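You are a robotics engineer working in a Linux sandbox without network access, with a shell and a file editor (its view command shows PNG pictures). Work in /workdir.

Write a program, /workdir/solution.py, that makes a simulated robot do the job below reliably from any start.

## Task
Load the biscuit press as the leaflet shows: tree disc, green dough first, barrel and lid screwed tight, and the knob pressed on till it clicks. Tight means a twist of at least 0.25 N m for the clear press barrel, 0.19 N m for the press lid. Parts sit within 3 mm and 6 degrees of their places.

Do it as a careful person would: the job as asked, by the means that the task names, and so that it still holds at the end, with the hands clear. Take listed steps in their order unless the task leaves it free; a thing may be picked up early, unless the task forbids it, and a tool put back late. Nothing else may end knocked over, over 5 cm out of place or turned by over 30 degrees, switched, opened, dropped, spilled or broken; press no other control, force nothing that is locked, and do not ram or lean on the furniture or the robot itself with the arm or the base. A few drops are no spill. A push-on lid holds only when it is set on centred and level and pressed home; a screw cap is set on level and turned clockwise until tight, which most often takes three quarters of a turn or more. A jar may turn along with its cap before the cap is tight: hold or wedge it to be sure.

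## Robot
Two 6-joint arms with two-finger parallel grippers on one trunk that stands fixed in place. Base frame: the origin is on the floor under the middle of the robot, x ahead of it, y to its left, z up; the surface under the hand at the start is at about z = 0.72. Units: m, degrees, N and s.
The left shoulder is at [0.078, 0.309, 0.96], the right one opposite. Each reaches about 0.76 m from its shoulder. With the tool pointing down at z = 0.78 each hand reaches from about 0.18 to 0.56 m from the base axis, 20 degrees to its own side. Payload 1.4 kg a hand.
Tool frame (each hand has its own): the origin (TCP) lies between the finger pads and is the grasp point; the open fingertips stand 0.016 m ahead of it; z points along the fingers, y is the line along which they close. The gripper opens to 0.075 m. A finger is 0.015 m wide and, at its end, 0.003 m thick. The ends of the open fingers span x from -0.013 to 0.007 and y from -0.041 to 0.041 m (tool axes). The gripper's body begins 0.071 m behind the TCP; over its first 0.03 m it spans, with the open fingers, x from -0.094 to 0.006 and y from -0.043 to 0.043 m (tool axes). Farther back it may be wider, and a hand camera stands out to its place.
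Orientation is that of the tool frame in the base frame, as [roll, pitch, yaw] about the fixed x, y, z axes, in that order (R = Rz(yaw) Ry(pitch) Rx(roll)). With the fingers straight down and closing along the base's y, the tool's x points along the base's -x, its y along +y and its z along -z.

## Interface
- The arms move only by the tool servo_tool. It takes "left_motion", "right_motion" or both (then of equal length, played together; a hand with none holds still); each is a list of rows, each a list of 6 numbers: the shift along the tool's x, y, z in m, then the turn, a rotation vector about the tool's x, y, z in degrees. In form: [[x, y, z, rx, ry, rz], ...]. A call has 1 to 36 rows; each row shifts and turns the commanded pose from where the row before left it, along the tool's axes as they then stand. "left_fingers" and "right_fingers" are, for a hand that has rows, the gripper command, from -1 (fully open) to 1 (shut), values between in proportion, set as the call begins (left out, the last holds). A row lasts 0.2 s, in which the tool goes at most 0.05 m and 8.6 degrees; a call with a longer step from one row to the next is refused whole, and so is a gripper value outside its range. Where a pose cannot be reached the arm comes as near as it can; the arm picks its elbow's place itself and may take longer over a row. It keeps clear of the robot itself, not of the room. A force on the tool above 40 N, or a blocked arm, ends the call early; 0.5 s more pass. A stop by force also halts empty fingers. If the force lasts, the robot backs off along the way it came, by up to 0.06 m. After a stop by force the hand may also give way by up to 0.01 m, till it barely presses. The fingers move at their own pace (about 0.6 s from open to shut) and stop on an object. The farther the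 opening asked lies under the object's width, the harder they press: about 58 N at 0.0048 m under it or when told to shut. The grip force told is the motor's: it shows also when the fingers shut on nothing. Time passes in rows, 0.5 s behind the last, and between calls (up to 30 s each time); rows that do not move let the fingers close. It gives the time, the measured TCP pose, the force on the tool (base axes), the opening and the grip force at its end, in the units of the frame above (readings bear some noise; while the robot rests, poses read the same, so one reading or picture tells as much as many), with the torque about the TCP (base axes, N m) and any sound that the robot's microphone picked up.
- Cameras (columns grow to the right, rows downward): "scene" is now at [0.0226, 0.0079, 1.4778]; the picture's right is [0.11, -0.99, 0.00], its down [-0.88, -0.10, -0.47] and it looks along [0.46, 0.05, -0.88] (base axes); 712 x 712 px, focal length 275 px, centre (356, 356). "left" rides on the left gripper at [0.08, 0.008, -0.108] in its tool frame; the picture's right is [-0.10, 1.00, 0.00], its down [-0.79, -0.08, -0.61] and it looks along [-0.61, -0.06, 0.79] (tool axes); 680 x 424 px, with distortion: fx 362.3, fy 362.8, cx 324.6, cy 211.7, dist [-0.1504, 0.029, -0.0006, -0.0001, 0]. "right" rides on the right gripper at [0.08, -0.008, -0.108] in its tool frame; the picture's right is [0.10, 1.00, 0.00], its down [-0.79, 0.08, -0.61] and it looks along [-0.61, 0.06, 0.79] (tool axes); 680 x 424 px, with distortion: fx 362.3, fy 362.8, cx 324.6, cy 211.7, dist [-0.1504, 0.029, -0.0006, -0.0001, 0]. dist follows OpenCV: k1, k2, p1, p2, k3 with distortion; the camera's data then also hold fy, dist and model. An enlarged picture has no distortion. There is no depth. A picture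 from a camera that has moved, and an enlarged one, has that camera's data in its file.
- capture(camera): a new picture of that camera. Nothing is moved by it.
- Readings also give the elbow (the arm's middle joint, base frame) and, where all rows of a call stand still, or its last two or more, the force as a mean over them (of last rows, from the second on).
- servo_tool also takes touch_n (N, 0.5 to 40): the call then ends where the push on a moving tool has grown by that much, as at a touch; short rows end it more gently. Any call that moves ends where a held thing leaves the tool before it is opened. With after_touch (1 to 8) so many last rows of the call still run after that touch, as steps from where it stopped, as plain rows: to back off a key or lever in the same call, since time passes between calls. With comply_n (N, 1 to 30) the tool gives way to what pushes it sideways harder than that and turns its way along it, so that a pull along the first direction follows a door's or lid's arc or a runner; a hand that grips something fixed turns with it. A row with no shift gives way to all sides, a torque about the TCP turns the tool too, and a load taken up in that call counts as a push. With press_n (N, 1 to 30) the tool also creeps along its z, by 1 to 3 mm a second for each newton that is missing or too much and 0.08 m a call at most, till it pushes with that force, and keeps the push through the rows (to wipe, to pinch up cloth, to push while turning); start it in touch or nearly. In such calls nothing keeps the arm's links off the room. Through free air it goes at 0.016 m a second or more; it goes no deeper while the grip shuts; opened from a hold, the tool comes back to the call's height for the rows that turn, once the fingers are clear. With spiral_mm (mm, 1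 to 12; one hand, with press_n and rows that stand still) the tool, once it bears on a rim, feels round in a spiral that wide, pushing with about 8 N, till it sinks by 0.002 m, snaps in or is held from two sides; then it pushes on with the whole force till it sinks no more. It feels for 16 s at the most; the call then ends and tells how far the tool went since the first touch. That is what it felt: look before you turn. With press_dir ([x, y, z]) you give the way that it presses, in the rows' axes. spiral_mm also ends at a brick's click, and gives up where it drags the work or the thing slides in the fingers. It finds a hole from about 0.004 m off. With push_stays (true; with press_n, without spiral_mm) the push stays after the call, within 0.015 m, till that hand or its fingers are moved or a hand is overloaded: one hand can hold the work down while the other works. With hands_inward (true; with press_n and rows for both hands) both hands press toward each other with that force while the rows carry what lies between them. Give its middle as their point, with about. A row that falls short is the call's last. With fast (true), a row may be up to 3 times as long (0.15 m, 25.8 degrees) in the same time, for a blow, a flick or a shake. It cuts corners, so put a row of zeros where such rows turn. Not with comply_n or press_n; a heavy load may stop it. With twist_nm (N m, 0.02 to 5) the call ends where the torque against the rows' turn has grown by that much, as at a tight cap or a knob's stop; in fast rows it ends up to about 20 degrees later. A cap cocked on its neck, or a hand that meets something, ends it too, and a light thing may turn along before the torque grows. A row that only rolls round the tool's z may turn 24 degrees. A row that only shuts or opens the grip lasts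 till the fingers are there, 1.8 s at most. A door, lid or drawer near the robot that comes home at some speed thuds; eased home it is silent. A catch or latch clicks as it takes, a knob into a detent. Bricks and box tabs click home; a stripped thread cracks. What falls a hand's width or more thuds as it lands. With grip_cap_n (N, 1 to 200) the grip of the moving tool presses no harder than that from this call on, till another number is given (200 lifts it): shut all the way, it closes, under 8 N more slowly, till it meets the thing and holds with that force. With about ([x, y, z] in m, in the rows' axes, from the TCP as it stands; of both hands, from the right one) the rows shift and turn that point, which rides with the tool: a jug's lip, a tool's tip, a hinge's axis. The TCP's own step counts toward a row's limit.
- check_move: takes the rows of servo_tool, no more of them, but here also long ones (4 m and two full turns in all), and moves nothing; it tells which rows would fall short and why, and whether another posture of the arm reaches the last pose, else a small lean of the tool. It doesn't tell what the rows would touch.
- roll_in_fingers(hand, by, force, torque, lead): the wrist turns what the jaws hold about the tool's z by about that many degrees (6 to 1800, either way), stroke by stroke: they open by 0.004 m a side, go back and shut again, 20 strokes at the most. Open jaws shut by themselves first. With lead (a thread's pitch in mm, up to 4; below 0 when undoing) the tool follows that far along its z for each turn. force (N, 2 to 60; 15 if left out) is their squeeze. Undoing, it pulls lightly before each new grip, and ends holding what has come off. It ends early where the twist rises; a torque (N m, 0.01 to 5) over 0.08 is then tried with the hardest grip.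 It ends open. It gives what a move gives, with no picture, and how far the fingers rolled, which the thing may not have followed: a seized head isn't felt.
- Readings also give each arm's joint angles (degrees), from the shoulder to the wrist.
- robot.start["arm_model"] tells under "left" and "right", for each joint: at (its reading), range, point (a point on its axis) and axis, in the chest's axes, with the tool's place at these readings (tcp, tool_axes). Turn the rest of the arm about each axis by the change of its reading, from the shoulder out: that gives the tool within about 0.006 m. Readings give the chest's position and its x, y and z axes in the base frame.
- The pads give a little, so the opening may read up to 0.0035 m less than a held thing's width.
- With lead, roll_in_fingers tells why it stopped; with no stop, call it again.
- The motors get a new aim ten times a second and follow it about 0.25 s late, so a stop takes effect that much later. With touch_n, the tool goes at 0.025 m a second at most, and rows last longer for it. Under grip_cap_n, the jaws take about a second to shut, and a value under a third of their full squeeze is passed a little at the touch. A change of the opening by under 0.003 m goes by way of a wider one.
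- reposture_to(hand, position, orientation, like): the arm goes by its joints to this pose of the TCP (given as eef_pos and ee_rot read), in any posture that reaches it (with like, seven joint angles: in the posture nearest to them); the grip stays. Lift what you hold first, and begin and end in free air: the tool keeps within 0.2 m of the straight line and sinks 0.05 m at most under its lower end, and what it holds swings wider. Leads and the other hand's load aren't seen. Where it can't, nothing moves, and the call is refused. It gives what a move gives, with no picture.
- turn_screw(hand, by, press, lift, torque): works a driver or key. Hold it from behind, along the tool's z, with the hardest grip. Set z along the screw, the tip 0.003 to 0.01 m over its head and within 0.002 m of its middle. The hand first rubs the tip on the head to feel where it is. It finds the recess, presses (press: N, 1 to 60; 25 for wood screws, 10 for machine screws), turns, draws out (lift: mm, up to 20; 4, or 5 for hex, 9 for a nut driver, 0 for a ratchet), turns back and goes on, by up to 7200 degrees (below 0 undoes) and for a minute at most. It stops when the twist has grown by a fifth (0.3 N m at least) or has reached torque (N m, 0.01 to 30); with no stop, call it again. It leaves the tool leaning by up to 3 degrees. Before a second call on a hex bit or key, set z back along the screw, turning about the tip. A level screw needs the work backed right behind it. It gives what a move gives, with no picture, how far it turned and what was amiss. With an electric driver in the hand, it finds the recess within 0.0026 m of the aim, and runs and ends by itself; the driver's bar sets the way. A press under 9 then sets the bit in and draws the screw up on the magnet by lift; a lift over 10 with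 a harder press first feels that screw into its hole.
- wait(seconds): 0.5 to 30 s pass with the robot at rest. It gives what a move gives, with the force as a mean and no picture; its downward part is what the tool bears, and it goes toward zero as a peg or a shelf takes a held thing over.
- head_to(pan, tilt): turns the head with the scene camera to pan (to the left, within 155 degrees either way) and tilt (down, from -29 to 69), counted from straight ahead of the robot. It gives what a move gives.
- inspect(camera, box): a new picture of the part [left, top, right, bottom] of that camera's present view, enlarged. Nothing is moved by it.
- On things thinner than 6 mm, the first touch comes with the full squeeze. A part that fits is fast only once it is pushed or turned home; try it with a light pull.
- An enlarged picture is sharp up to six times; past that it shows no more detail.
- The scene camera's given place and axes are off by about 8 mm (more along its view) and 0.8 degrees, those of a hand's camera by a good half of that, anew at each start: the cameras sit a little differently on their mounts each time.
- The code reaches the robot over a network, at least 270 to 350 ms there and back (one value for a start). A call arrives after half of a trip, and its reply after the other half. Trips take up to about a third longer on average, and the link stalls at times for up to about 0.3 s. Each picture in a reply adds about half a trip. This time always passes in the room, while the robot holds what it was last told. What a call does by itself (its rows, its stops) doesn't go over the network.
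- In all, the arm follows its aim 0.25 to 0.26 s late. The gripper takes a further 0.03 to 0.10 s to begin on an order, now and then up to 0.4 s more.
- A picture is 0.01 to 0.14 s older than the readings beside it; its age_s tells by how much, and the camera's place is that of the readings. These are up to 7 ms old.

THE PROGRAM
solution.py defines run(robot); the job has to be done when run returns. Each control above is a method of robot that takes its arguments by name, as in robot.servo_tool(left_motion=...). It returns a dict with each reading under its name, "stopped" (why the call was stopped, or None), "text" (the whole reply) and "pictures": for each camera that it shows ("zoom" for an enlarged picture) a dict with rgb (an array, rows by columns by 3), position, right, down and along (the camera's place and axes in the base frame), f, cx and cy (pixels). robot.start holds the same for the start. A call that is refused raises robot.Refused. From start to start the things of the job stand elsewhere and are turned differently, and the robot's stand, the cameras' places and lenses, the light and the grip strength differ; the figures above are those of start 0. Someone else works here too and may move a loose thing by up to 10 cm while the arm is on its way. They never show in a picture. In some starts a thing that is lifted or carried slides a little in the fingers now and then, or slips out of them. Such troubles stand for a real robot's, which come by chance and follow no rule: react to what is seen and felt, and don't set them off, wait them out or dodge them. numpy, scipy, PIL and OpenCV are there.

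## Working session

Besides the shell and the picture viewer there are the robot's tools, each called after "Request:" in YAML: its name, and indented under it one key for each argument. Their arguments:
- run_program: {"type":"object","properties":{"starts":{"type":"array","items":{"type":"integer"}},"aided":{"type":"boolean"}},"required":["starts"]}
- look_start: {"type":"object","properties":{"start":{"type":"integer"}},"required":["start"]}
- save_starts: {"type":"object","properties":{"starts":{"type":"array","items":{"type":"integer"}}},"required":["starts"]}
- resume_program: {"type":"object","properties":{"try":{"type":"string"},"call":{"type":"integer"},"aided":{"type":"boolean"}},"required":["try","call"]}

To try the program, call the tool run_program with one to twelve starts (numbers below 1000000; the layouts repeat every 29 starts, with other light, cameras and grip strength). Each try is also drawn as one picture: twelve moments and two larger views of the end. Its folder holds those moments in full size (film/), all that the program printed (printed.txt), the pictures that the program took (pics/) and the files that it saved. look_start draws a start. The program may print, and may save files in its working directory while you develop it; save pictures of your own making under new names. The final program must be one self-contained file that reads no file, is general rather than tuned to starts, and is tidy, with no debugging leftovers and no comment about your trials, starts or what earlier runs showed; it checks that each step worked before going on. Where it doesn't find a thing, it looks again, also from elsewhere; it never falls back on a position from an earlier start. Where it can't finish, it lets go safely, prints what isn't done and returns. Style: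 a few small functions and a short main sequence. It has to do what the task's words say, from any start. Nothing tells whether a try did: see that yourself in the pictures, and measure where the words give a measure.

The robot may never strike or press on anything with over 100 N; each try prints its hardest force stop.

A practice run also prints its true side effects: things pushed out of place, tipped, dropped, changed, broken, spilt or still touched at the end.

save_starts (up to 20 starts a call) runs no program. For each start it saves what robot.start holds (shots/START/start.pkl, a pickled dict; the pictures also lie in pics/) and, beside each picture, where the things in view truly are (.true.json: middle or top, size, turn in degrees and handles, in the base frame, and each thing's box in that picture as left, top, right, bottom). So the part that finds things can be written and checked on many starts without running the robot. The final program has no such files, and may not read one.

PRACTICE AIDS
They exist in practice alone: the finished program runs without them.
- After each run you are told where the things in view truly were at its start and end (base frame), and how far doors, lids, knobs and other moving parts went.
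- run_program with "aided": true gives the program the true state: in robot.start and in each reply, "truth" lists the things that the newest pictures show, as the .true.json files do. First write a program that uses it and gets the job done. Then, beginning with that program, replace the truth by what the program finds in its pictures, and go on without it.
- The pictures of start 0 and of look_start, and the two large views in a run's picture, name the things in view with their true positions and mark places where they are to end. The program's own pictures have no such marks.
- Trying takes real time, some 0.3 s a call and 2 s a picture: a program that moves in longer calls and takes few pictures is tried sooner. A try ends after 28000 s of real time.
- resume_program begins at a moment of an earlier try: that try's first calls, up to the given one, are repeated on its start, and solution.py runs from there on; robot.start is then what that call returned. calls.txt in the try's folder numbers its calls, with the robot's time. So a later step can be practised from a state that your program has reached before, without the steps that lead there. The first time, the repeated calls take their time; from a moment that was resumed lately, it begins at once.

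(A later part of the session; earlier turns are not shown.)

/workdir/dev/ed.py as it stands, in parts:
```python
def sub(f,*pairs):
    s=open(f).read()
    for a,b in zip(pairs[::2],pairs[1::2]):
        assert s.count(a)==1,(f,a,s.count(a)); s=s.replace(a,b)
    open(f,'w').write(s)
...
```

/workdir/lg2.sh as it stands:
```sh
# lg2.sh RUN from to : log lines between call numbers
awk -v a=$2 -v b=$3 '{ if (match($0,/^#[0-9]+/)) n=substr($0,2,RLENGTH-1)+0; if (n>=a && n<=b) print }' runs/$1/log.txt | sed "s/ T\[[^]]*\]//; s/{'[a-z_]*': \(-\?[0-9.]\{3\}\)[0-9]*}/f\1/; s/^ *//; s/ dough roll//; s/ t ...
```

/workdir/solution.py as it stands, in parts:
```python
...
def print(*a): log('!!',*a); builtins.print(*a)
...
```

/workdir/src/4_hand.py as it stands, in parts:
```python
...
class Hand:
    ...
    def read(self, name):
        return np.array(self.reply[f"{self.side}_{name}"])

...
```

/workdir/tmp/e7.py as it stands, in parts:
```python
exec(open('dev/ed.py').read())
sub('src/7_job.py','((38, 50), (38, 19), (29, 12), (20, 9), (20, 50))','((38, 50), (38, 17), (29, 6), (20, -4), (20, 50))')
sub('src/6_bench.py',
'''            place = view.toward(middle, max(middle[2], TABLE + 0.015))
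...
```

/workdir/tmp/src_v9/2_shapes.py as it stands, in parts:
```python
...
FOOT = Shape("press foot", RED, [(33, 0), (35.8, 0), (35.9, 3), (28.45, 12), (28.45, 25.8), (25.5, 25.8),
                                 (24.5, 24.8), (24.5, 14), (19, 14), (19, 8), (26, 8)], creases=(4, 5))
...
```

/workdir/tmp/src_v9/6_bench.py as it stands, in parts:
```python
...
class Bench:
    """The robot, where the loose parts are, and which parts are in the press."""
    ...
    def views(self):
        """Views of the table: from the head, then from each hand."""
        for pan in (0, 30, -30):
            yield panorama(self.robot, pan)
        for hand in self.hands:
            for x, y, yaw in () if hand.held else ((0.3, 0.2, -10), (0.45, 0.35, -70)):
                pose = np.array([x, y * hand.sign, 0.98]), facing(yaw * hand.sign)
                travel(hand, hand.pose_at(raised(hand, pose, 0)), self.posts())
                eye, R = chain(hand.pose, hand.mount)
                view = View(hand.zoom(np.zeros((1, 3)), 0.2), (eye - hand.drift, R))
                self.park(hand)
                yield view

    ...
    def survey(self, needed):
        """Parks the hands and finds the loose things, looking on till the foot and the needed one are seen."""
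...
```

Request:
run_program:
  starts: [234,235,236,237,238,239,240,241,242,243,244,245]
  aided: true

```text
start 234: the program ran to its end; ended at 909 s after 676 calls; force stops 0; side effects: none; picture: runs/060_start234/film.png
truly, at the start (base frame, m): biscuit press foot middle [0.473, 0.039, 0.733], turned 33.0 degrees; tree disc middle [0.508, 0.219, 0.741], turned -89.0 degrees; green dough roll middle [0.385, 0.173, 0.737], turned 141.0 degrees; cream dough roll middle [0.703, -0.068, 0.737], turned 10.0 degrees; press plunger middle [0.57, -0.088, 0.767], turned -177.0 degrees; clear press barrel middle [0.702, 0.193, 0.769], turned 52.0 degrees; press lid middle [0.531, -0.163, 0.728], turned 143.0 degrees; plunger knob middle [0.625, -0.189, 0.733], turned -12.0 degrees; star disc middle [0.51, 0.139, 0.741], turned -89.0 degrees; disc holder middle [0.508, 0.219, 0.73], turned 1.0 degrees; heart disc middle [0.506, 0.299, 0.741], turned -89.0 degrees; dough board middle [0.61, 0.21, 0.724], turned 0.0 degrees
truly, at the end (base frame, m): biscuit press foot middle [0.325, 0.02, 0.733], turned -90.0 degrees; tree disc middle [0.325, 0.02, 0.735], turned -173.0 degrees; green dough roll middle [0.325, 0.021, 0.754], turned 60.0 degrees; cream dough roll middle [0.323, 0.02, 0.788], turned 48.0 degrees; press plunger middle [0.324, 0.02, 0.852], turned -180.0 degrees; clear press barrel middle [0.325, 0.02, 0.786], turned 123.0 degrees; press lid middle [0.325, 0.02, 0.834], turned -43.0 degrees; plunger knob middle [0.324, 0.02, 0.899], turned 38.0 degrees; heart disc middle [0.506, 0.299, 0.741], turned -89.0 degrees; disc holder middle [0.508, 0.219, 0.73], turned 1.0 degrees
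DROPPED green dough roll
DROPPED cream dough roll
DROPPED plunger knob
done

start 235: the program ran to its end; ended at 1017 s after 715 calls; force stops 0; side effects: press knob on the floor; picture: runs/060_start235/film.png
truly, at the start (base frame, m): biscuit press foot middle [0.343, 0.131, 0.733], turned -151.0 degrees; tree disc middle [0.316, 0.344, 0.741], turned -119.0 degrees; green dough roll middle [0.484, 0.151, 0.737], turned 41.0 degrees; cream dough roll middle [0.493, 0.088, 0.737], turned -12.0 degrees; press plunger middle [0.628, 0.193, 0.767], turned 85.0 degrees; clear press barrel middle [0.524, 0.025, 0.769], turned -89.0 degrees; press lid middle [0.581, -0.196, 0.728], turned 151.0 degrees; plunger knob middle [0.451, -0.123, 0.733], turned 80.0 degrees; disc holder middle [0.316, 0.344, 0.73], turned -29.0 degrees; star disc middle [0.277, 0.274, 0.741], turned -119.0 degrees; heart disc middle [0.354, 0.415, 0.741], turned -119.0 degrees; dough board middle [0.51, 0.31, 0.724], turned 0.0 degrees; leaflet middle [0.777, 0.189, 0.853], turned -90.0 degrees
truly, at the end (base frame, m): biscuit press foot middle [0.345, -0.003, 0.733], turned 94.0 degrees; tree disc middle [0.346, -0.003, 0.735], turned 42.0 degrees; green dough roll middle [0.345, -0.002, 0.754], turned -151.0 degrees; cream dough roll middle [0.345, -0.005, 0.788], turned -107.0 degrees; press plunger middle [0.345, -0.003, 0.852], turned -179.0 degrees; clear press barrel middle [0.345, -0.003, 0.786], turned -15.0 degrees; press lid middle [0.345, -0.003, 0.834], turned -27.0 degrees; plunger knob middle [-0.337, -0.196, 0.017], turned -128.0 degrees; heart disc middle [0.354, 0.415, 0.741], turned -119.0 degrees; disc holder middle [0.316, 0.344, 0.73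], turned -29.0 degrees; star disc middle [0.277, 0.274, 0.741], turned -119.0 degrees; dough board middle [0.525, 0.313, 0.724], turned 1.0 degrees; icing pen pack middle [0.4, -0.84, 0.75], turned -95.0 degrees; sprinkle tin middle [0.31, -0.88, 0.753], turned -90.0 degrees; ginger star pack middle [0.495, -0.845, 0.753], turned -86.0 degrees
DROPPED cream dough roll
DROPPED press plunger
the fingers missed the press plunger
the press plunger is not where it seemed to be
DROPPED plunger knob
there is no room to grip the plunger knob
there is no room to grip the plunger knob
there is no room to grip the plunger knob
there is no room to grip the plunger knob
there is no room to grip the plunger knob
there is no room to grip the plunger knob
there is no room to grip the plunger knob
there is no room to grip the plunger knob
there is no room to grip the plunger knob
there is no room to grip the plunger knob
there is no room to grip the plunger knob
there is no room to grip the plunger knob
there is no room to grip the plunger knob
there is no room to grip the plunger knob
there is no room to grip the plunger knob
not done: load plunger knob

start 236: the program ran to its end; ended at 217 s after 159 calls; force stops 0; side effects: none; picture: runs/060_start236/film.png
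truly, at the start (base frame, m): biscuit press foot middle [0.48, -0.143, 0.733], turned -148.0 degrees; tree disc middle [0.66, 0.073, 0.741], turned -135.0 degrees; green dough roll middle [0.594, -0.075, 0.737], turned 109.0 degrees; cream dough roll middle [0.519, 0.049, 0.737], turned 55.0 degrees; press plunger middle [0.499, -0.264, 0.767], turned 116.0 degrees; clear press barrel middle [0.405, -0.027, 0.769], turned -84.0 degrees; press lid middle [0.463, -0.432, 0.728], turned 17.0 degrees; plunger knob middle [0.308, -0.101, 0.733], turned -43.0 degrees; leaflet middle [0.737, -0.403, 0.853], turned -134.0 degrees
truly, at the end (base frame, m): biscuit press foot middle [0.382, 0.101, 0.733], turned -119.0 degrees; tree disc middle [0.672, 0.082, 0.74], turned -137.0 degrees; green dough roll middle [0.441, 0.165, 0.737], turned 169.0 degrees; cream dough roll middle [0.465, 0.239, 0.737], turned 76.0 degrees; press plunger middle [0.499, -0.264, 0.767], turned 116.0 degrees; clear press barrel middle [0.405, -0.027, 0.769], turned -84.0 degrees; press lid middle [0.463, -0.432, 0.728], turned 17.0 degrees; plunger knob middle [0.308, -0.101, 0.733], turned -43.0 degrees
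DROPPED tree disc
there is no room to grip the tree disc
there is no room to grip the tree disc
there is no room to grip the tree disc
there is no room to grip the tree disc
there is no room to grip the tree disc
there is no room to grip the tree disc
there is no room to grip the tree disc
there is no room to grip the tree disc
there is no room to grip the tree disc
there is no room to grip the tree disc
there is no room to grip the tree disc
there is no room to grip the tree disc
there is no room to grip the tree disc
not done: load tree disc, load press barrel, tighten press barrel, load green dough roll, load cream dough roll, load press plunger, load press lid, tighten press lid, load plunger knob

start 237: the program ran to its end; ended at 955 s after 667 calls; force stops 0; side effects: none; picture: runs/060_start237/film.png
truly, at the start (base frame, m): biscuit press foot middle [0.576, -0.007, 0.733], turned -17.0 degrees; tree disc middle [0.393, 0.197, 0.741], turned -88.0 degrees; green dough roll middle [0.328, 0.016, 0.737], turned 12.0 degrees; cream dough roll middle [0.449, 0.011, 0.737], turned -118.0 degrees; press plunger middle [0.446, -0.21, 0.767], turned -56.0 degrees; clear press barrel middle [0.343, -0.196, 0.769], turned 33.0 degrees; press lid middle [0.412, -0.376, 0.728], turned 42.0 degrees; plunger knob middle [0.547, -0.114, 0.733], turned 81.0 degrees; star disc middle [0.396, 0.117, 0.741], turned -88.0 degrees; disc holder middle [0.393, 0.197, 0.73], turned 2.0 degrees; heart disc middle [0.391, 0.277, 0.741], turned -88.0 degrees; dough board middle [0.51, 0.16, 0.724], turned 0.0 degrees
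truly, at the end (base frame, m): biscuit press foot middle [0.391, -0.102, 0.733], turned -150.0 degrees; tree disc middle [0.392, -0.103, 0.735], turned 133.0 degrees; green dough roll middle [0.39, -0.103, 0.754], turned -64.0 degrees; cream dough roll middle [0.391, -0.104, 0.788], turned -152.0 degrees; press plunger middle [0.391, -0.102, 0.852], turned -87.0 degrees; clear press barrel middle [0.391, -0.102, 0.786], turned 91.0 degrees; press lid middle [0.391, -0.102, 0.834], turned -38.0 degrees; plunger knob middle [0.391, -0.102, 0.899], turned 77.0 degrees; heart disc middle [0.391, 0.277, 0.741], turned -89.0 degrees; disc holder middle [0.393, 0.197, 0.73], turned 1.0 degrees
DROPPED tree disc
DROPPED press lid
the press lid lies another way
DROPPED plunger knob
done

start 238: the program ran to its end; ended at 882 s after 628 calls; force stops 0; side effects: none; picture: runs/060_start238/film.png
truly, at the start (base frame, m): biscuit press foot middle [0.45, -0.323, 0.733], turned -86.0 degrees; tree disc middle [0.345, 0.102, 0.741], turned -74.0 degrees; green dough roll middle [0.645, 0.095, 0.737], turned -12.0 degrees; cream dough roll middle [0.55, 0.121, 0.745], turned 132.0 degrees; press plunger middle [0.652, -0.06, 0.767], turned 3.0 degrees; clear press barrel middle [0.413, -0.13, 0.769], turned -160.0 degrees; press lid middle [0.518, -0.136, 0.728], turned 87.0 degrees; plunger knob middle [0.584, -0.286, 0.733], turned 10.0 degrees; star disc middle [0.367, 0.025, 0.741], turned -74.0 degrees; disc holder middle [0.345, 0.102, 0.73], turned 16.0 degrees; heart disc middle [0.323, 0.179, 0.741], turned -74.0 degrees; dough board middle [0.517, 0.141, 0.724], turned -7.0 degrees
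truly, at the end (base frame, m): biscuit press foot middle [0.317, -0.093, 0.733], turned -78.0 degrees; tree disc middle [0.318, -0.092, 0.735], turned -176.0 degrees; green dough roll middle [0.319, -0.093, 0.754], turned -169.0 degrees; cream dough roll middle [0.315, -0.093, 0.788], turned 100.0 degrees; press plunger middle [0.317, -0.093, 0.852], turned 49.0 degrees; clear press barrel middle [0.317, -0.093, 0.786], turned -58.0 degrees; press lid middle [0.317, -0.093, 0.834], turned -95.0 degrees; plunger knob middle [0.317, -0.093, 0.899], turned 19.0 degrees; heart disc middle [0.323, 0.179, 0.741], turned -74.0 degrees
DROPPED green dough roll
DROPPED cream dough roll
DROPPED plunger knob
done

start 239: the program ran to its end; ended at 1984 s after 1154 calls; force stops 0; side effects: none; picture: runs/060_start239/film.png
truly, at the start (base frame, m): biscuit press foot middle [0.508, -0.095, 0.733], turned -117.0 degrees; tree disc middle [0.388, 0.111, 0.741], turned -110.0 degrees; green dough roll middle [0.5, -0.206, 0.737], turned 25.0 degrees; cream dough roll middle [0.613, -0.107, 0.737], turned 169.0 degrees; press plunger middle [0.5, -0.295, 0.767], turned 157.0 degrees; clear press barrel middle [0.62, -0.47, 0.769], turned -100.0 degrees; press lid middle [0.384, -0.059, 0.728], turned -173.0 degrees; plunger knob middle [0.392, -0.437, 0.733], turned -161.0 degrees; star disc middle [0.361, 0.035, 0.741], turned -110.0 degrees; disc holder middle [0.388, 0.111, 0.73], turned -20.0 degrees; heart disc middle [0.415, 0.186, 0.741], turned -110.0 degrees; dough board middle [0.56, 0.11, 0.724], turned 0.0 degrees
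truly, at the end (base frame, m): biscuit press foot middle [0.374, -0.191, 0.733], turned 133.0 degrees; tree disc middle [0.375, -0.191, 0.735], turned 128.0 degrees; green dough roll middle [0.374, -0.194, 0.754], turned 30.0 degrees; cream dough roll middle [0.374, -0.192, 0.788], turned -178.0 degrees; press plunger middle [0.374, -0.192, 0.852], turned 135.0 degrees; clear press barrel middle [0.374, -0.191, 0.786], turned 100.0 degrees; press lid middle [0.374, -0.191, 0.834], turned -26.0 degrees; plunger knob middle [0.187, -0.518, 0.733], turned -118.0 degrees; heart disc middle [0.415, 0.186, 0.741], turned -110.0 degrees
the press foot is not seen where it should be
DROPPED green dough roll
DROPPED press plunger
DROPPED plunger knob
the plunger knob is not seen in its place
the plunger knob is not seen in its place
the plunger knob is not seen in its place
the plunger knob is not seen in its place
the plunger knob is not seen in its place
the plunger knob is not seen in its place
the plunger knob is not seen in its place
the plunger knob is not seen in its place
the plunger knob is not seen in its place
the plunger knob is not seen in its place
the plunger knob is not seen in its place
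the plunger knob is not seen in its place
the plunger knob is not seen in its place
the plunger knob is not seen in its place
the plunger knob is not seen in its place
not done: load plunger knob

start 240: the program ran to its end; ended at 2059 s after 1109 calls; force stops 0; side effects: press knob on the floor; picture: runs/060_start240/film.png
truly, at the start (base frame, m): biscuit press foot middle [0.498, -0.196, 0.733], turned -82.0 degrees; tree disc middle [0.453, 0.2, 0.741], turned -97.0 degrees; green dough roll middle [0.338, 0.013, 0.737], turned -128.0 degrees; cream dough roll middle [0.331, -0.059, 0.737], turned -109.0 degrees; press plunger middle [0.367, -0.166, 0.767], turned -155.0 degrees; clear press barrel middle [0.519, -0.042, 0.769], turned 34.0 degrees; press lid middle [0.651, -0.319, 0.728], turned 132.0 degrees; plunger knob middle [0.4, -0.257, 0.733], turned -6.0 degrees; star disc middle [0.443, 0.121, 0.741], turned -97.0 degrees; disc holder middle [0.453, 0.2, 0.73], turned -7.0 degrees; dough board middle [0.56, 0.16, 0.724], turned 0.0 degrees; heart disc middle [0.464, 0.279, 0.741], turned -97.0 degrees
truly, at the end (base frame, m): biscuit press foot middle [0.419, -0.092, 0.733], turned -171.0 degrees; tree disc middle [0.419, -0.092, 0.735], turned -136.0 degrees; green dough roll middle [0.419, -0.092, 0.754], turned -3.0 degrees; cream dough roll middle [0.419, -0.091, 0.788], turned -140.0 degrees; press plunger middle [0.419, -0.092, 0.852], turned 157.0 degrees; clear press barrel middle [0.419, -0.092, 0.786], turned 129.0 degrees; press lid middle [0.419, -0.092, 0.834], turned -76.0 degrees; plunger knob middle [-1.037, -0.979, 0.017], turned 58.0 degrees; heart disc middle [0.464, 0.279, 0.741], turned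 -97.0 degrees; disc holder middle [0.453, 0.2, 0.73], turned -7.0 degrees
DROPPED green dough roll
the green dough roll lies another way
DROPPED press lid
DROPPED plunger knob
the plunger knob is not seen in its place
the plunger knob is not seen in its place
the plunger knob is not seen in its place
the plunger knob is not seen in its place
the plunger knob is not seen in its place
the plunger knob is not seen in its place
the plunger knob is not seen in its place
the plunger knob is not seen in its place
the plunger knob is not seen in its place
the plunger knob is not seen in its place
the plunger knob is not seen in its place
the plunger knob is not seen in its place
the plunger knob is not seen in its place
the plunger knob is not seen in its place
the plunger knob is not seen in its place
not done: load plunger knob

start 241: the program ran to its end; ended at 927 s after 680 calls; force stops 0; side effects: none; picture: runs/060_start241/film.png
truly, at the start (base frame, m): biscuit press foot middle [0.534, -0.188, 0.733], turned 39.0 degrees; tree disc middle [0.458, 0.356, 0.741], turned -116.0 degrees; green dough roll middle [0.563, 0.013, 0.737], turned -44.0 degrees; cream dough roll middle [0.67, 0.127, 0.737], turned -10.0 degrees; press plunger middle [0.474, -0.012, 0.767], turned -88.0 degrees; clear press barrel middle [0.586, 0.144, 0.769], turned -141.0 degrees; press lid middle [0.468, 0.154, 0.728], turned 82.0 degrees; plunger knob middle [0.492, 0.079, 0.733], turned 152.0 degrees; star disc middle [0.423, 0.284, 0.741], turned -116.0 degrees; disc holder middle [0.458, 0.356, 0.73], turned -26.0 degrees; heart disc middle [0.493, 0.428, 0.741], turned -116.0 degrees; dough board middle [0.61, 0.31, 0.724], turned 0.0 degrees
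truly, at the end (base frame, m): biscuit press foot middle [0.311, -0.019, 0.733], turned -18.0 degrees; tree disc middle [0.311, -0.019, 0.735], turned 48.0 degrees; green dough roll middle [0.312, -0.02, 0.754], turned -27.0 degrees; cream dough roll middle [0.312, -0.02, 0.788], turned -173.0 degrees; press plunger middle [0.311, -0.019, 0.852], turned -113.0 degrees; clear press barrel middle [0.311, -0.019, 0.786], turned -79.0 degrees; press lid middle [0.311, -0.019, 0.834], turned -170.0 degrees; plunger knob middle [0.311, -0.019, 0.899], turned -116.0 degrees; heart disc middle [0.493, 0.428, 0.741], turned -116.0 degrees; disc holder middle [0.458, 0.356, 0.73], turned -26.0 degrees; star disc middle [0.423, 0.284, 0.741], turned -116.0 degrees; dough board middle [0.61, 0.31, 0.724], turned 0.0 degrees; icing pen pack middle [0.5, -0.84, 0.75], turned -95.0 degrees; sprinkle tin middle [0.41, -0.88, 0.753], turned -90.0 degrees
DROPPED green dough roll
DROPPED cream dough roll
DROPPED plunger knob
the plunger knob lies another way
done

start 242: the program ran to its end; ended at 1050 s after 758 calls; force stops 0; side effects: none; picture: runs/060_start242/film.png
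truly, at the start (base frame, m): biscuit press foot middle [0.494, -0.274, 0.733], turned 147.0 degrees; tree disc middle [0.395, 0.206, 0.741], turned -102.0 degrees; green dough roll middle [0.611, 0.163, 0.737], turned 137.0 degrees; cream dough roll middle [0.394, -0.159, 0.737], turned -83.0 degrees; press plunger middle [0.335, -0.429, 0.767], turned 162.0 degrees; clear press barrel middle [0.256, -0.338, 0.769], turned 59.0 degrees; press lid middle [0.457, -0.059, 0.728], turned -58.0 degrees; plunger knob middle [0.334, -0.03, 0.733], turned -99.0 degrees; star disc middle [0.379, 0.128, 0.741], turned -102.0 degrees; disc holder middle [0.395, 0.206, 0.73], turned -12.0 degrees; dough board middle [0.51, 0.16, 0.724], turned 0.0 degrees; heart disc middle [0.411, 0.284, 0.741], turned -102.0 degrees
truly, at the end (base frame, m): biscuit press foot middle [0.292, -0.158, 0.733], turned 46.0 degrees; tree disc middle [0.293, -0.158, 0.735], turned 172.0 degrees; green dough roll middle [0.292, -0.159, 0.754], turned 11.0 degrees; cream dough roll middle [0.292, -0.157, 0.788], turned -53.0 degrees; press plunger middle [0.292, -0.158, 0.852], turned -124.0 degrees; clear press barrel middle [0.292, -0.158, 0.786], turned -140.0 degrees; press lid middle [0.292, -0.158, 0.834], turned -91.0 degrees; plunger knob middle [0.292, -0.158, 0.899], turned -44.0 degrees; heart disc middle [0.41, 0.285, 0.741], turned -102.0 degrees; disc holder middle [0.394, 0.206, 0.73], turned -12.0 degrees
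DROPPED cream dough roll
DROPPED press plunger
DROPPED press lid
done

start 243: the program ran to its end; ended at 929 s after 690 calls; force stops 0; side effects: none; picture: runs/060_start243/film.png
truly, at the start (base frame, m): biscuit press foot middle [0.348, -0.154, 0.733], turned 93.0 degrees; tree disc middle [0.365, 0.176, 0.741], turned -66.0 degrees; green dough roll middle [0.623, 0.073, 0.737], turned -51.0 degrees; cream dough roll middle [0.576, 0.271, 0.745], turned 20.0 degrees; press plunger middle [0.631, -0.175, 0.767], turned 131.0 degrees; clear press barrel middle [0.444, -0.155, 0.769], turned -86.0 degrees; press lid middle [0.524, -0.136, 0.728], turned 69.0 degrees; plunger knob middle [0.42, 0.013, 0.733], turned 119.0 degrees; heart disc middle [0.332, 0.249, 0.741], turned -66.0 degrees; disc holder middle [0.365, 0.176, 0.73], turned 24.0 degrees; star disc middle [0.398, 0.104, 0.741], turned -66.0 degrees; dough board middle [0.569, 0.243, 0.724], turned 8.0 degrees
truly, at the end (base frame, m): biscuit press foot middle [0.314, -0.063, 0.733], turned -27.0 degrees; tree disc middle [0.313, -0.063, 0.735], turned 82.0 degrees; green dough roll middle [0.314, -0.062, 0.754], turned -163.0 degrees; cream dough roll middle [0.312, -0.064, 0.788], turned -106.0 degrees; press plunger middle [0.314, -0.064, 0.852], turned 174.0 degrees; clear press barrel middle [0.314, -0.063, 0.786], turned -47.0 degrees; press lid middle [0.314, -0.063, 0.834], turned -39.0 degrees; plunger knob middle [0.726, -0.175, 0.737], turned 160.0 degrees; heart disc middle [0.332, 0.249, 0.741], turned -66.0 degrees; disc holder middle [0.365, 0.176, 0.73], turned 24.0 degrees; dough board middle [0.569, 0.243, 0.724], turned 8.0 degrees
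DROPPED press plunger
DROPPED press lid
DROPPED plunger knob
the plunger knob lies another way
there is no room to grip the plunger knob
there is no room to grip the plunger knob
there is no room to grip the plunger knob
there is no room to grip the plunger knob
there is no room to grip the plunger knob
there is no room to grip the plunger knob
there is no room to grip the plunger knob
there is no room to grip the plunger knob
there is no room to grip the plunger knob
there is no room to grip the plunger knob
there is no room to grip the plunger knob
there is no room to grip the plunger knob
there is no room to grip the plunger knob
there is no room to grip the plunger knob
not done: load plunger knob

start 244: the program ran to its end; ended at 944 s after 689 calls; force stops 0; side effects: none; picture: runs/060_start244/film.png
truly, at the start (base frame, m): biscuit press foot middle [0.519, -0.124, 0.733], turned -9.0 degrees; tree disc middle [0.417, 0.333, 0.741], turned -84.0 degrees; green dough roll middle [0.617, 0.285, 0.745], turned -98.0 degrees; cream dough roll middle [0.218, 0.162, 0.737], turned -164.0 degrees; press plunger middle [0.317, 0.193, 0.767], turned 40.0 degrees; clear press barrel middle [0.467, -0.246, 0.769], turned 32.0 degrees; press lid middle [0.523, 0.035, 0.728], turned 111.0 degrees; plunger knob middle [0.369, 0.104, 0.733], turned 15.0 degrees; star disc middle [0.425, 0.253, 0.741], turned -84.0 degrees; disc holder middle [0.417, 0.333, 0.73], turned 6.0 degrees; heart disc middle [0.409, 0.412, 0.741], turned -84.0 degrees; dough board middle [0.602, 0.285, 0.724], turned -21.0 degrees
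truly, at the end (base frame, m): biscuit press foot middle [0.335, -0.072, 0.733], turned -142.0 degrees; tree disc middle [0.334, -0.072, 0.735], turned 88.0 degrees; green dough roll middle [0.333, -0.07, 0.754], turned 159.0 degrees; cream dough roll middle [0.335, -0.073, 0.788], turned -117.0 degrees; press plunger middle [0.335, -0.071, 0.852], turned 36.0 degrees; clear press barrel middle [0.335, -0.072, 0.786], turned 80.0 degrees; press lid middle [0.335, -0.072, 0.834], turned -53.0 degrees; plunger knob middle [0.335, -0.071, 0.899], turned 32.0 degrees; heart disc middle [0.409, 0.412, 0.741], turned -84.0 degrees; disc holder middle [0.417, 0.333, 0.73], turned 6.0 degrees; star disc middle [0.425, 0.253, 0.741], turned -83.0 degrees; icing pen pack middle [0.4, -0.84, 0.75], turned -95.0 degrees; sprinkle tin middle [0.31, -0.88, 0.753], turned -90.0 degrees; dough board middle [0.602, 0.285, 0.724], turned -21.0 degrees; ginger star pack middle [0.495, -0.845, 0.753], turned -86.0 degrees
DROPPED tree disc
DROPPED press plunger
DROPPED press lid
done

start 245: the program ran to its end; ended at 1035 s after 748 calls; force stops 0; side effects: none; picture: runs/060_start245/film.png
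truly, at the start (base frame, m): biscuit press foot middle [0.408, -0.017, 0.733], turned -158.0 degrees; tree disc middle [0.335, 0.218, 0.741], turned -64.0 degrees; green dough roll middle [0.593, 0.203, 0.742], turned 1.0 degrees; cream dough roll middle [0.54, -0.038, 0.737], turned -111.0 degrees; press plunger middle [0.527, -0.168, 0.767], turned -73.0 degrees; clear press barrel middle [0.642, -0.268, 0.769], turned 179.0 degrees; press lid middle [0.238, -0.016, 0.728], turned -43.0 degrees; plunger knob middle [0.426, -0.108, 0.733], turned -98.0 degrees; star disc middle [0.369, 0.146, 0.741], turned -64.0 degrees; disc holder middle [0.335, 0.218, 0.73], turned 26.0 degrees; heart disc middle [0.3, 0.29, 0.741], turned -64.0 degrees; dough board middle [0.552, 0.163, 0.724], turned 29.0 degrees; leaflet middle [0.756, 0.016, 0.853], turned -93.0 degrees
truly, at the end (base frame, m): biscuit press foot middle [0.341, -0.025, 0.733], turned 92.0 degrees; tree disc middle [0.341, -0.025, 0.735], turned -169.0 degrees; green dough roll middle [0.343, -0.025, 0.754], turned 178.0 degrees; cream dough roll middle [0.342, -0.024, 0.788], turned -126.0 degrees; press plunger middle [0.342, -0.025, 0.852], turned 81.0 degrees; clear press barrel middle [0.341, -0.025, 0.786], turned -68.0 degrees; press lid middle [0.341, -0.025, 0.834], turned -166.0 degrees; plunger knob middle [0.342, -0.025, 0.899], turned -78.0 degrees; heart disc middle [0.3, 0.29, 0.741], turned -65.0 degrees; disc holder middle [0.334, 0.218, 0.73], turned 25.0 degrees; star disc middle [0.367, 0.145, 0.741], turned -65.0 degrees
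DROPPED green dough roll
DROPPED press plunger
the fingers missed the press plunger
DROPPED press lid
a pose is out of reach
the press lid lies another way
done
```

```bash
cd /workdir; for d in runs/060_*; do echo "${d#runs/}"; grep -B2 -A1 '== DROPPED plunger knob\|== DROPPED tree' $d/log.txt | grep -v == | sed "s/ F\[[^|]*/ /; s/ t[0-9]*\.[0-9] / /" | tr '\n' ';' | cut -c1-330; echo; done; sh lg2.sh 060_start236 50 130 | grep -v '^#' | head -40
```

```text
060_start234
#604 r [541.9 -146.5 898.] |knob [545, -155, 876] y16.0 t4;#605 r [541.8 -146.5 897.7] |knob [719, -378, 746] y54.0 t146;#606 r [541.9 -146.4 897.9] |knob [748, -417, 733] y15.0 t0;

060_start235
#665 r [352.1 -127.4 936.3] |knob [352, -129, 923] y116.0 t9;#666 r [351.6 -127.1 936.3] |knob [-108, -164, 467] y73.0 t150;#667 r [351.9 -126.4 939.] |knob [-337, -196, 17] y-128.0 t63;

060_start236
#57 l [666.9 84.1 834.6] |tree [674, 83, 819] y-137.0 t8;#58 l [666.9 83.7 835.] |tree [672, 82, 740] y-137.0 t27;#59 l [667.3 83.4 835.2] ;

060_start237
#53 l [435.1 95.7 845.4] |tree [435, 104, 830] y-85.0 t5 |disc holder [394, 197, 730] y2.0 t0;#54 l [435. 95. 845.4] |tree [428, 104, 736] y-91.0 t38 |star [395, 117, 741] y-88.0 t0;#55 l [435.1 94.9 845.4] |tree [439, 101, 726] y-86.0 t12;--;#623 r [515.3 -130.9 866.7] |knob [516, -133, 849] y80.0 t2;#624 r [515. -131.1 867.] |

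060_start238
#582 r [516.8 -272.8 842.5] |knob [520, -273, 831] y16.0 t8;#583 r [516.1 -272. 842.3] |knob [303, -248, 733] y10.0 t1;#584 r [516.1 -272. 842.4] |knob [303, -249, 733] y10.0 t0;

060_start239
#624 r [372.6 -360.3 890.3] |knob [375, -361, 881] y-117.0 t6;#625 r [372.5 -360.2 890.7] |knob [184, -520, 734] y-118.0 t1;#626 r [372.7 -360.3 891.2] |knob [187, -518, 733] y-118.0 t0;

060_start240
#579 r [354. -219.2 948.1] |knob [355, -224, 933] y9.0 t9;#580 r [353.7 -219.2 948.3] |knob [29, -466, 595] y-125.0 t133;#581 r [354. -219. 949.] |knob [-1095, -920, 19] y-81.0 t63;

060_start241
#588 l [410.4 58.9 931.8] |knob [414, 66, 914] y108.0 t5;#589 l [410.1 58.2 932.3] |knob [556, 54, 749] y108.0 t22;#590 l [409.9 58.1 932.2] |knob [565, -6, 733] y-103.0 t180;

060_start242

060_start243
#634 r [439.5 7.6 901.6] |knob [445, -3, 883] y126.0 t10;#635 r [439. 8.4 903.6] |knob [705, -180, 740] y45.0 t87;#636 r [439.5 8.2 903.8] |knob [726, -175, 737] y160.0 t63;

060_start244
#52 l [436.6 237.5 839.9] |tree [434, 238, 824] y-102.0 t11;#53 l [436.9 236.1 839.8] |tree [445, 216, 733] y-105.0 t31 |star [425, 253, 741] y-83.0 t0;#54 l [436.9 236. 839.8] ;

060_start245

== put_in 
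== DROPPED tree disc
!! DROPPED tree disc
survey@65 barrel131 green140 cream154 plunger155 lid143 knob139 star148 heart148 foot138 tree137
GRIP l 0 s-inf
GRIP l 65 s-71
GRIP r 65 s-inf
GRIP l 20 s58
GRIP r 50 s40
== fetch cream
see@70 cream [511.6 45.9 722.] a[-0. -1.3] m0.96 d [0.9 2.4 2.7]
see@70 cream [511.6 45.9 722.] a[-0.1 -1.4] m0.96 d [0. -0. 0.]
drift [-2.7 4.9 -0.8] -> [-6.9 7. 1.3] offs [0. 0. 0. 3.3 -1. -0.1]
GRIP l 15 s59
see@74 cream [506.3 45.4 721.8] a[-0.6 -0.2] m0.94 d [-0.1 -0.2 0.5]
== set_down 
see@86 cream [452.4 237.6 746.4] a[0.8 2.] m0.85 d [1.8 -0.2 1.3]
survey@95 barrel132 green140 plunger155 lid143 knob140 star148 heart148 foot138 tree137 cream141
GRIP l 0 s-inf
GRIP l 60 s-49
GRIP r 65 s-inf
GRIP l 45 s46
GRIP r 50 s41
== fetch green
see@100 green [582.6 -80.4 720.9] a[0.4 0.2] m0.97 d [-1.1 -2. -0.4]
see@100 green [582.6 -80.4 720.9] a[0.4 0.2] m0.97 d [-0. 0. 0.]
drift [-7. 7.1 1.3] -> [-7.5 4.6 1.5] offs [0. 0. 0. 3.1 -1. 0.]
GRIP l 45 s46
see@106 green [582.5 -81.8 723.2] a[0.1 0.3] m0.96 d [-0.8 -0.9 1.7]
== set_down 
see@114 green [424.2 164.8 744.2] a[-0.2 0.3] m0.98 d [-0.1 -0.1 0.1]
survey@123 barrel133 plunger154 lid143 knob139 star148 heart148 foot138 tree137 cream138 green143
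GRIP l 0 s-inf
GRIP l 60 s-49
GRIP r 65 s-inf
!! there is no room to grip the tree disc
survey@126 barrel130 plunger154 lid143 knob139 star148 heart148 foot139 tree137 cream139 green142
GRIP l 0 s-inf
GRIP l 60 s-49
GRIP r 65 s-inf
```

```bash
cd /workdir && cat > tmp/e.py <<'E'
exec(open('dev/ed.py').read())
sub('src/6_bench.py','((0.3, 0.2, -10), (0.45, 0.35, -70))','((0.3, 0.2, -10), (0.45, 0.35, -70), (0.3, 0.36, 90))')
E
python3 tmp/e.py
cat > dev/xviews.py <<'E'

def _run(robot):
    bench=Bench(robot); bench.survey(FOOT)
    for v in bench.views(): pass
E
sh mk.sh dev/xviews.py; grep -A12 'DROPPED press plunger' runs/060_start235/log.txt | tail -11 | cut -c1-170; grep -B14 'fingers missed' runs/060_start2{35,45}/log.txt -h | sed "s/ T\[[^]]*\]//" | cut -c1-170;  grep -B8 'out of reach$' runs/060_start245/log.txt -h | sed "s/ T\[[^]]*\]//" | cut -c1-220
```

```text
#362 t508.5 l [322.9 514. 968.2] F[3 2 1] T[0.0, -0.03, -0.02] w74.7 g0 {'left_fingers': -1.0} 
   survey@365 lid143 knob142 star149 heart147 foot134 plunger116
   GRIP l 0 s-inf
   GRIP l 65 s-38
   GRIP r 65 s-inf
   GRIP l 75 s46
   GRIP r 95 s-80
== fetch press plunger
#368 t520.0 l [371. 226.4 803.9] F[1 -1 0] T[-0.01, 0.04, 0.05] w41.8 g0 {'left_fingers': -0.11999999999999988} 
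   see@369 plunger [421.3 214.1 740.1] a[-34.2 -94.6] m0.88 d [-1.2 -0.4 -3.5]
   see@369 plunger [421.3 214.1 740.1] a[-34.2 -94.6] m0.88 d [0. -0. -0.]
   see@395 plunger [392.7 396.8 743.6] a[98.1 25.9] m0.71 d [-3.8 0.9 3.4]
   see@395 plunger [392.5 397.3 743.1] a[96.3 25.6] m0.71 d [-0.2 0.5 -0.5]
   drift [3.1 -11.8 -1.7] -> [-0.9 -10.3 1.3] offs [0. 0. 0. 1.7 1.7 2.]
   GRIP l 60 s48
#398 t566.3 l [413.4 331. 786.9] F[-4 0 2] w42.2 g0 
   see@399 plunger [391.9 398.4 742.8] a[97.7 26.5] m0.67 d [-0.6 1.1 -0.3]
#400 t569.2 l [412.1 334.3 778.8] F[-2 1 1] w42.2 g0 
#402 t571.8 l [416.3 334. 744.4] F[-3 0 6] w41.8 g0 |dough board [513, 310, 724] y1.0 t0
#404 t573.7 l [416.5 333.5 743.9] F[-2 0 9] w41.8 g0 
#406 t575.5 l [417.1 333.7 743.4] F[-1 -1 11] w41.8 g0 
#408 t577.4 l [417.4 333.6 742.9] F[-4 -1 14] w41.8 g0 
#410 t579.1 l [417.9 333.7 742.8] F[-2 -1 15] w41.8 g0 |dough board [513, 311, 724] y1.0 t0
#412 t581.2 l [417.9 333.7 742.3] F[-2 -1 16] w41.8 g0 
#413 t582.6 l [425.6 338.1 743.6] F[0 -2 12] w0.0 g41 {'left_fingers': 1.0} |plunger [422, 360, 732] y-156.0 t100 |dough board [509, 308, 724] y1.0 t0
!! the fingers missed the press plunger
--
   GRIP l 115 s32
   GRIP r 115 s43
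== fetch press plunger
#361 t484.5 r [270.2 -105.5 875.6] F[1 0 1] w42.2 g0 {'right_fingers': -0.11999999999999988} 
#363 t486.7 r [266.9 -104.7 800.6] F[0 0 1] w42.2 g0 
   see@364 plunger [313.7 -114.8 739.] a[-21.5 -97.6] m0.83 d [-0.9 1.1 -4.]
   see@364 plunger [313.7 -114.8 739.1] a[-21.5 -97.6] m0.82 d [-0. 0. 0.]
   drift [-7. 14.3 -0.4] -> [-7.9 15.4 -4.3] offs [0. 0. 0. 0.5 -0.4 -0.8]
   GRIP r 125 s45
#367 t491.1 r [268.1 -103.3 889.3] F[-2 -1 -1] w42.2 g0 
#369 t493.7 r [267.3 -104.4 783.7] F[0 1 0] w42.2 g0 
   see@370 plunger [313.8 -116.6 740.2] a[-21.6 -97.5] m0.82 d [0.1 -1.7 1.2]
#372 t496.7 r [266. -106.7 739.6] F[-1 0 2] w42.2 g0 
#373 t498.4 r [265.8 -106.7 739.5] F[0 0 1] w32.7 g57 {'right_fingers': 1.0} |plunger [273, -110, 732] y-107.0 t100
!! the fingers missed the press plunger
#497 t688.4 r [242.8 -12.2 985.7] F[0 0 -1] w14.8 g0 {'right_fingers': 0.6} 
#499 t694.0 r [314.2 -511.7 972.8] F[0 0 0] w74.9 g0 {'right_fingers': -1.0} 
   survey@502 knob143 star149 heart149 foot135 lid125
#503 left hand would fall short: row 1 (row 1: the arm would meet the robot's body; short by 0.185 m and 40.0 degrees; another posture of the arm reaches the last pose)
   GRIP l 40 s42
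== fetch press lid
#505 t703.5 l [235.7 17.3 893.1] F[1 0 0] w74.9 g0 {'left_fingers': -1.0} 
#506 left hand would fall short: row 6, 7 (row 6: the arm would meet the robot's body; short by 0.016 m and 0.0 degrees; no clear posture reaches the last pose from here; it does with the tool turned by [-
!! a pose is out of reach
```

Request:
run_program:
  starts: [239,218]
  aided: true

```text
start 239: the program ran to its end; ended at 83 s after 50 calls; force stops 0; side effects: none; picture: runs/061_start239/film.png
truly, at the start (base frame, m): biscuit press foot middle [0.508, -0.095, 0.733], turned -117.0 degrees; tree disc middle [0.388, 0.111, 0.741], turned -110.0 degrees; green dough roll middle [0.5, -0.206, 0.737], turned 25.0 degrees; cream dough roll middle [0.613, -0.107, 0.737], turned 169.0 degrees; press plunger middle [0.5, -0.295, 0.767], turned 157.0 degrees; clear press barrel middle [0.62, -0.47, 0.769], turned -100.0 degrees; press lid middle [0.384, -0.059, 0.728], turned -173.0 degrees; plunger knob middle [0.392, -0.437, 0.733], turned -161.0 degrees; star disc middle [0.361, 0.035, 0.741], turned -110.0 degrees; disc holder middle [0.388, 0.111, 0.73], turned -20.0 degrees; heart disc middle [0.415, 0.186, 0.741], turned -110.0 degrees; dough board middle [0.56, 0.11, 0.724], turned 0.0 degrees
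truly, at the end (base frame, m): biscuit press foot middle [0.508, -0.095, 0.733], turned -117.0 degrees; tree disc middle [0.388, 0.111, 0.741], turned -110.0 degrees; green dough roll middle [0.5, -0.206, 0.737], turned 25.0 degrees; cream dough roll middle [0.613, -0.107, 0.737], turned 169.0 degrees; press plunger middle [0.5, -0.295, 0.767], turned 157.0 degrees; clear press barrel middle [0.62, -0.47, 0.769], turned -100.0 degrees; press lid middle [0.384, -0.059, 0.728], turned -173.0 degrees; plunger knob middle [0.392, -0.437, 0.733], turned -161.0 degrees; heart disc middle [0.415, 0.186, 0.741], turned -110.0 degrees

start 218: the program ran to its end; ended at 85 s after 50 calls; force stops 0; side effects: none; picture: runs/061_start218/film.png
truly, at the start (base frame, m): biscuit press foot middle [0.48, 0.144, 0.733], turned -148.0 degrees; tree disc middle [0.278, 0.161, 0.741], turned -61.0 degrees; green dough roll middle [0.412, 0.215, 0.737], turned -75.0 degrees; cream dough roll middle [0.213, 0.34, 0.737], turned 154.0 degrees; press plunger middle [0.607, -0.042, 0.767], turned -93.0 degrees; clear press barrel middle [0.426, 0.071, 0.769], turned 51.0 degrees; press lid middle [0.53, 0.265, 0.728], turned -113.0 degrees; plunger knob middle [0.598, 0.184, 0.733], turned -36.0 degrees; heart disc middle [0.24, 0.231, 0.741], turned -61.0 degrees; disc holder middle [0.278, 0.161, 0.73], turned 29.0 degrees; star disc middle [0.317, 0.091, 0.741], turned -61.0 degrees; dough board middle [0.354, 0.368, 0.724], turned 45.0 degrees; leaflet middle [0.623, 0.506, 0.853], turned -47.0 degrees
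truly, at the end (base frame, m): biscuit press foot middle [0.48, 0.144, 0.733], turned -148.0 degrees; tree disc middle [0.278, 0.161, 0.741], turned -61.0 degrees; green dough roll middle [0.412, 0.215, 0.737], turned -75.0 degrees; cream dough roll middle [0.213, 0.34, 0.737], turned 154.0 degrees; press plunger middle [0.607, -0.042, 0.767], turned -93.0 degrees; clear press barrel middle [0.426, 0.071, 0.769], turned 51.0 degrees; press lid middle [0.53, 0.265, 0.728], turned -113.0 degrees; plunger knob middle [0.598, 0.184, 0.733], turned -36.0 degrees; dough board middle [0.354, 0.368, 0.724], turned 45.0 degrees; leaflet middle [0.623, 0.506, 0.853], turned -47.0 degrees; heart disc middle [0.24, 0.231, 0.741], turned -61.0 degrees; disc holder middle [0.278, 0.161, 0.73], turned 29.0 degrees
```

```bash
cd /workdir && cat src/[1-9]*.py > solution.py && awk 'length>120' src/*.py | head; python3 -c "import solution; print('ok')"; wc -l solution.py; tail -5 solution.py | cat -A | tail -5; grep -n -i "truth\|debug\|open(\|imwrite\|LIMIT\|print(" solution.py
```

```text
ok
1478 solution.py
             (load, PLUNGER), (load, LID), (tighten, LID), (load, KNOB)]$
    while steps and persist(bench, *steps[0]):$
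        del steps[0]$
    withdraw(bench)$
    print("not done: " + ", ".join(f"{step.__name__} {shape.name}" for step, shape in steps) if steps else "done")$
280:        limits = FINGER_FACES[:, 3] * MM + FINGER_FACES[:, 1] * width / 2
283:            t = (limits - faces @ (self.eye - p)) / (rate + 1e-12)
557:        """The degrees left to the nearest joint limit."""
679:        change, limit = seen.middle - self.own(known).middle, 0.028 + self.unsure
680:        if norm(change) > limit:
1443:        print(trouble)
1478:    print("not done: " + ", ".join(f"{step.__name__} {shape.name}" for step, shape in steps) if steps else "done")
```

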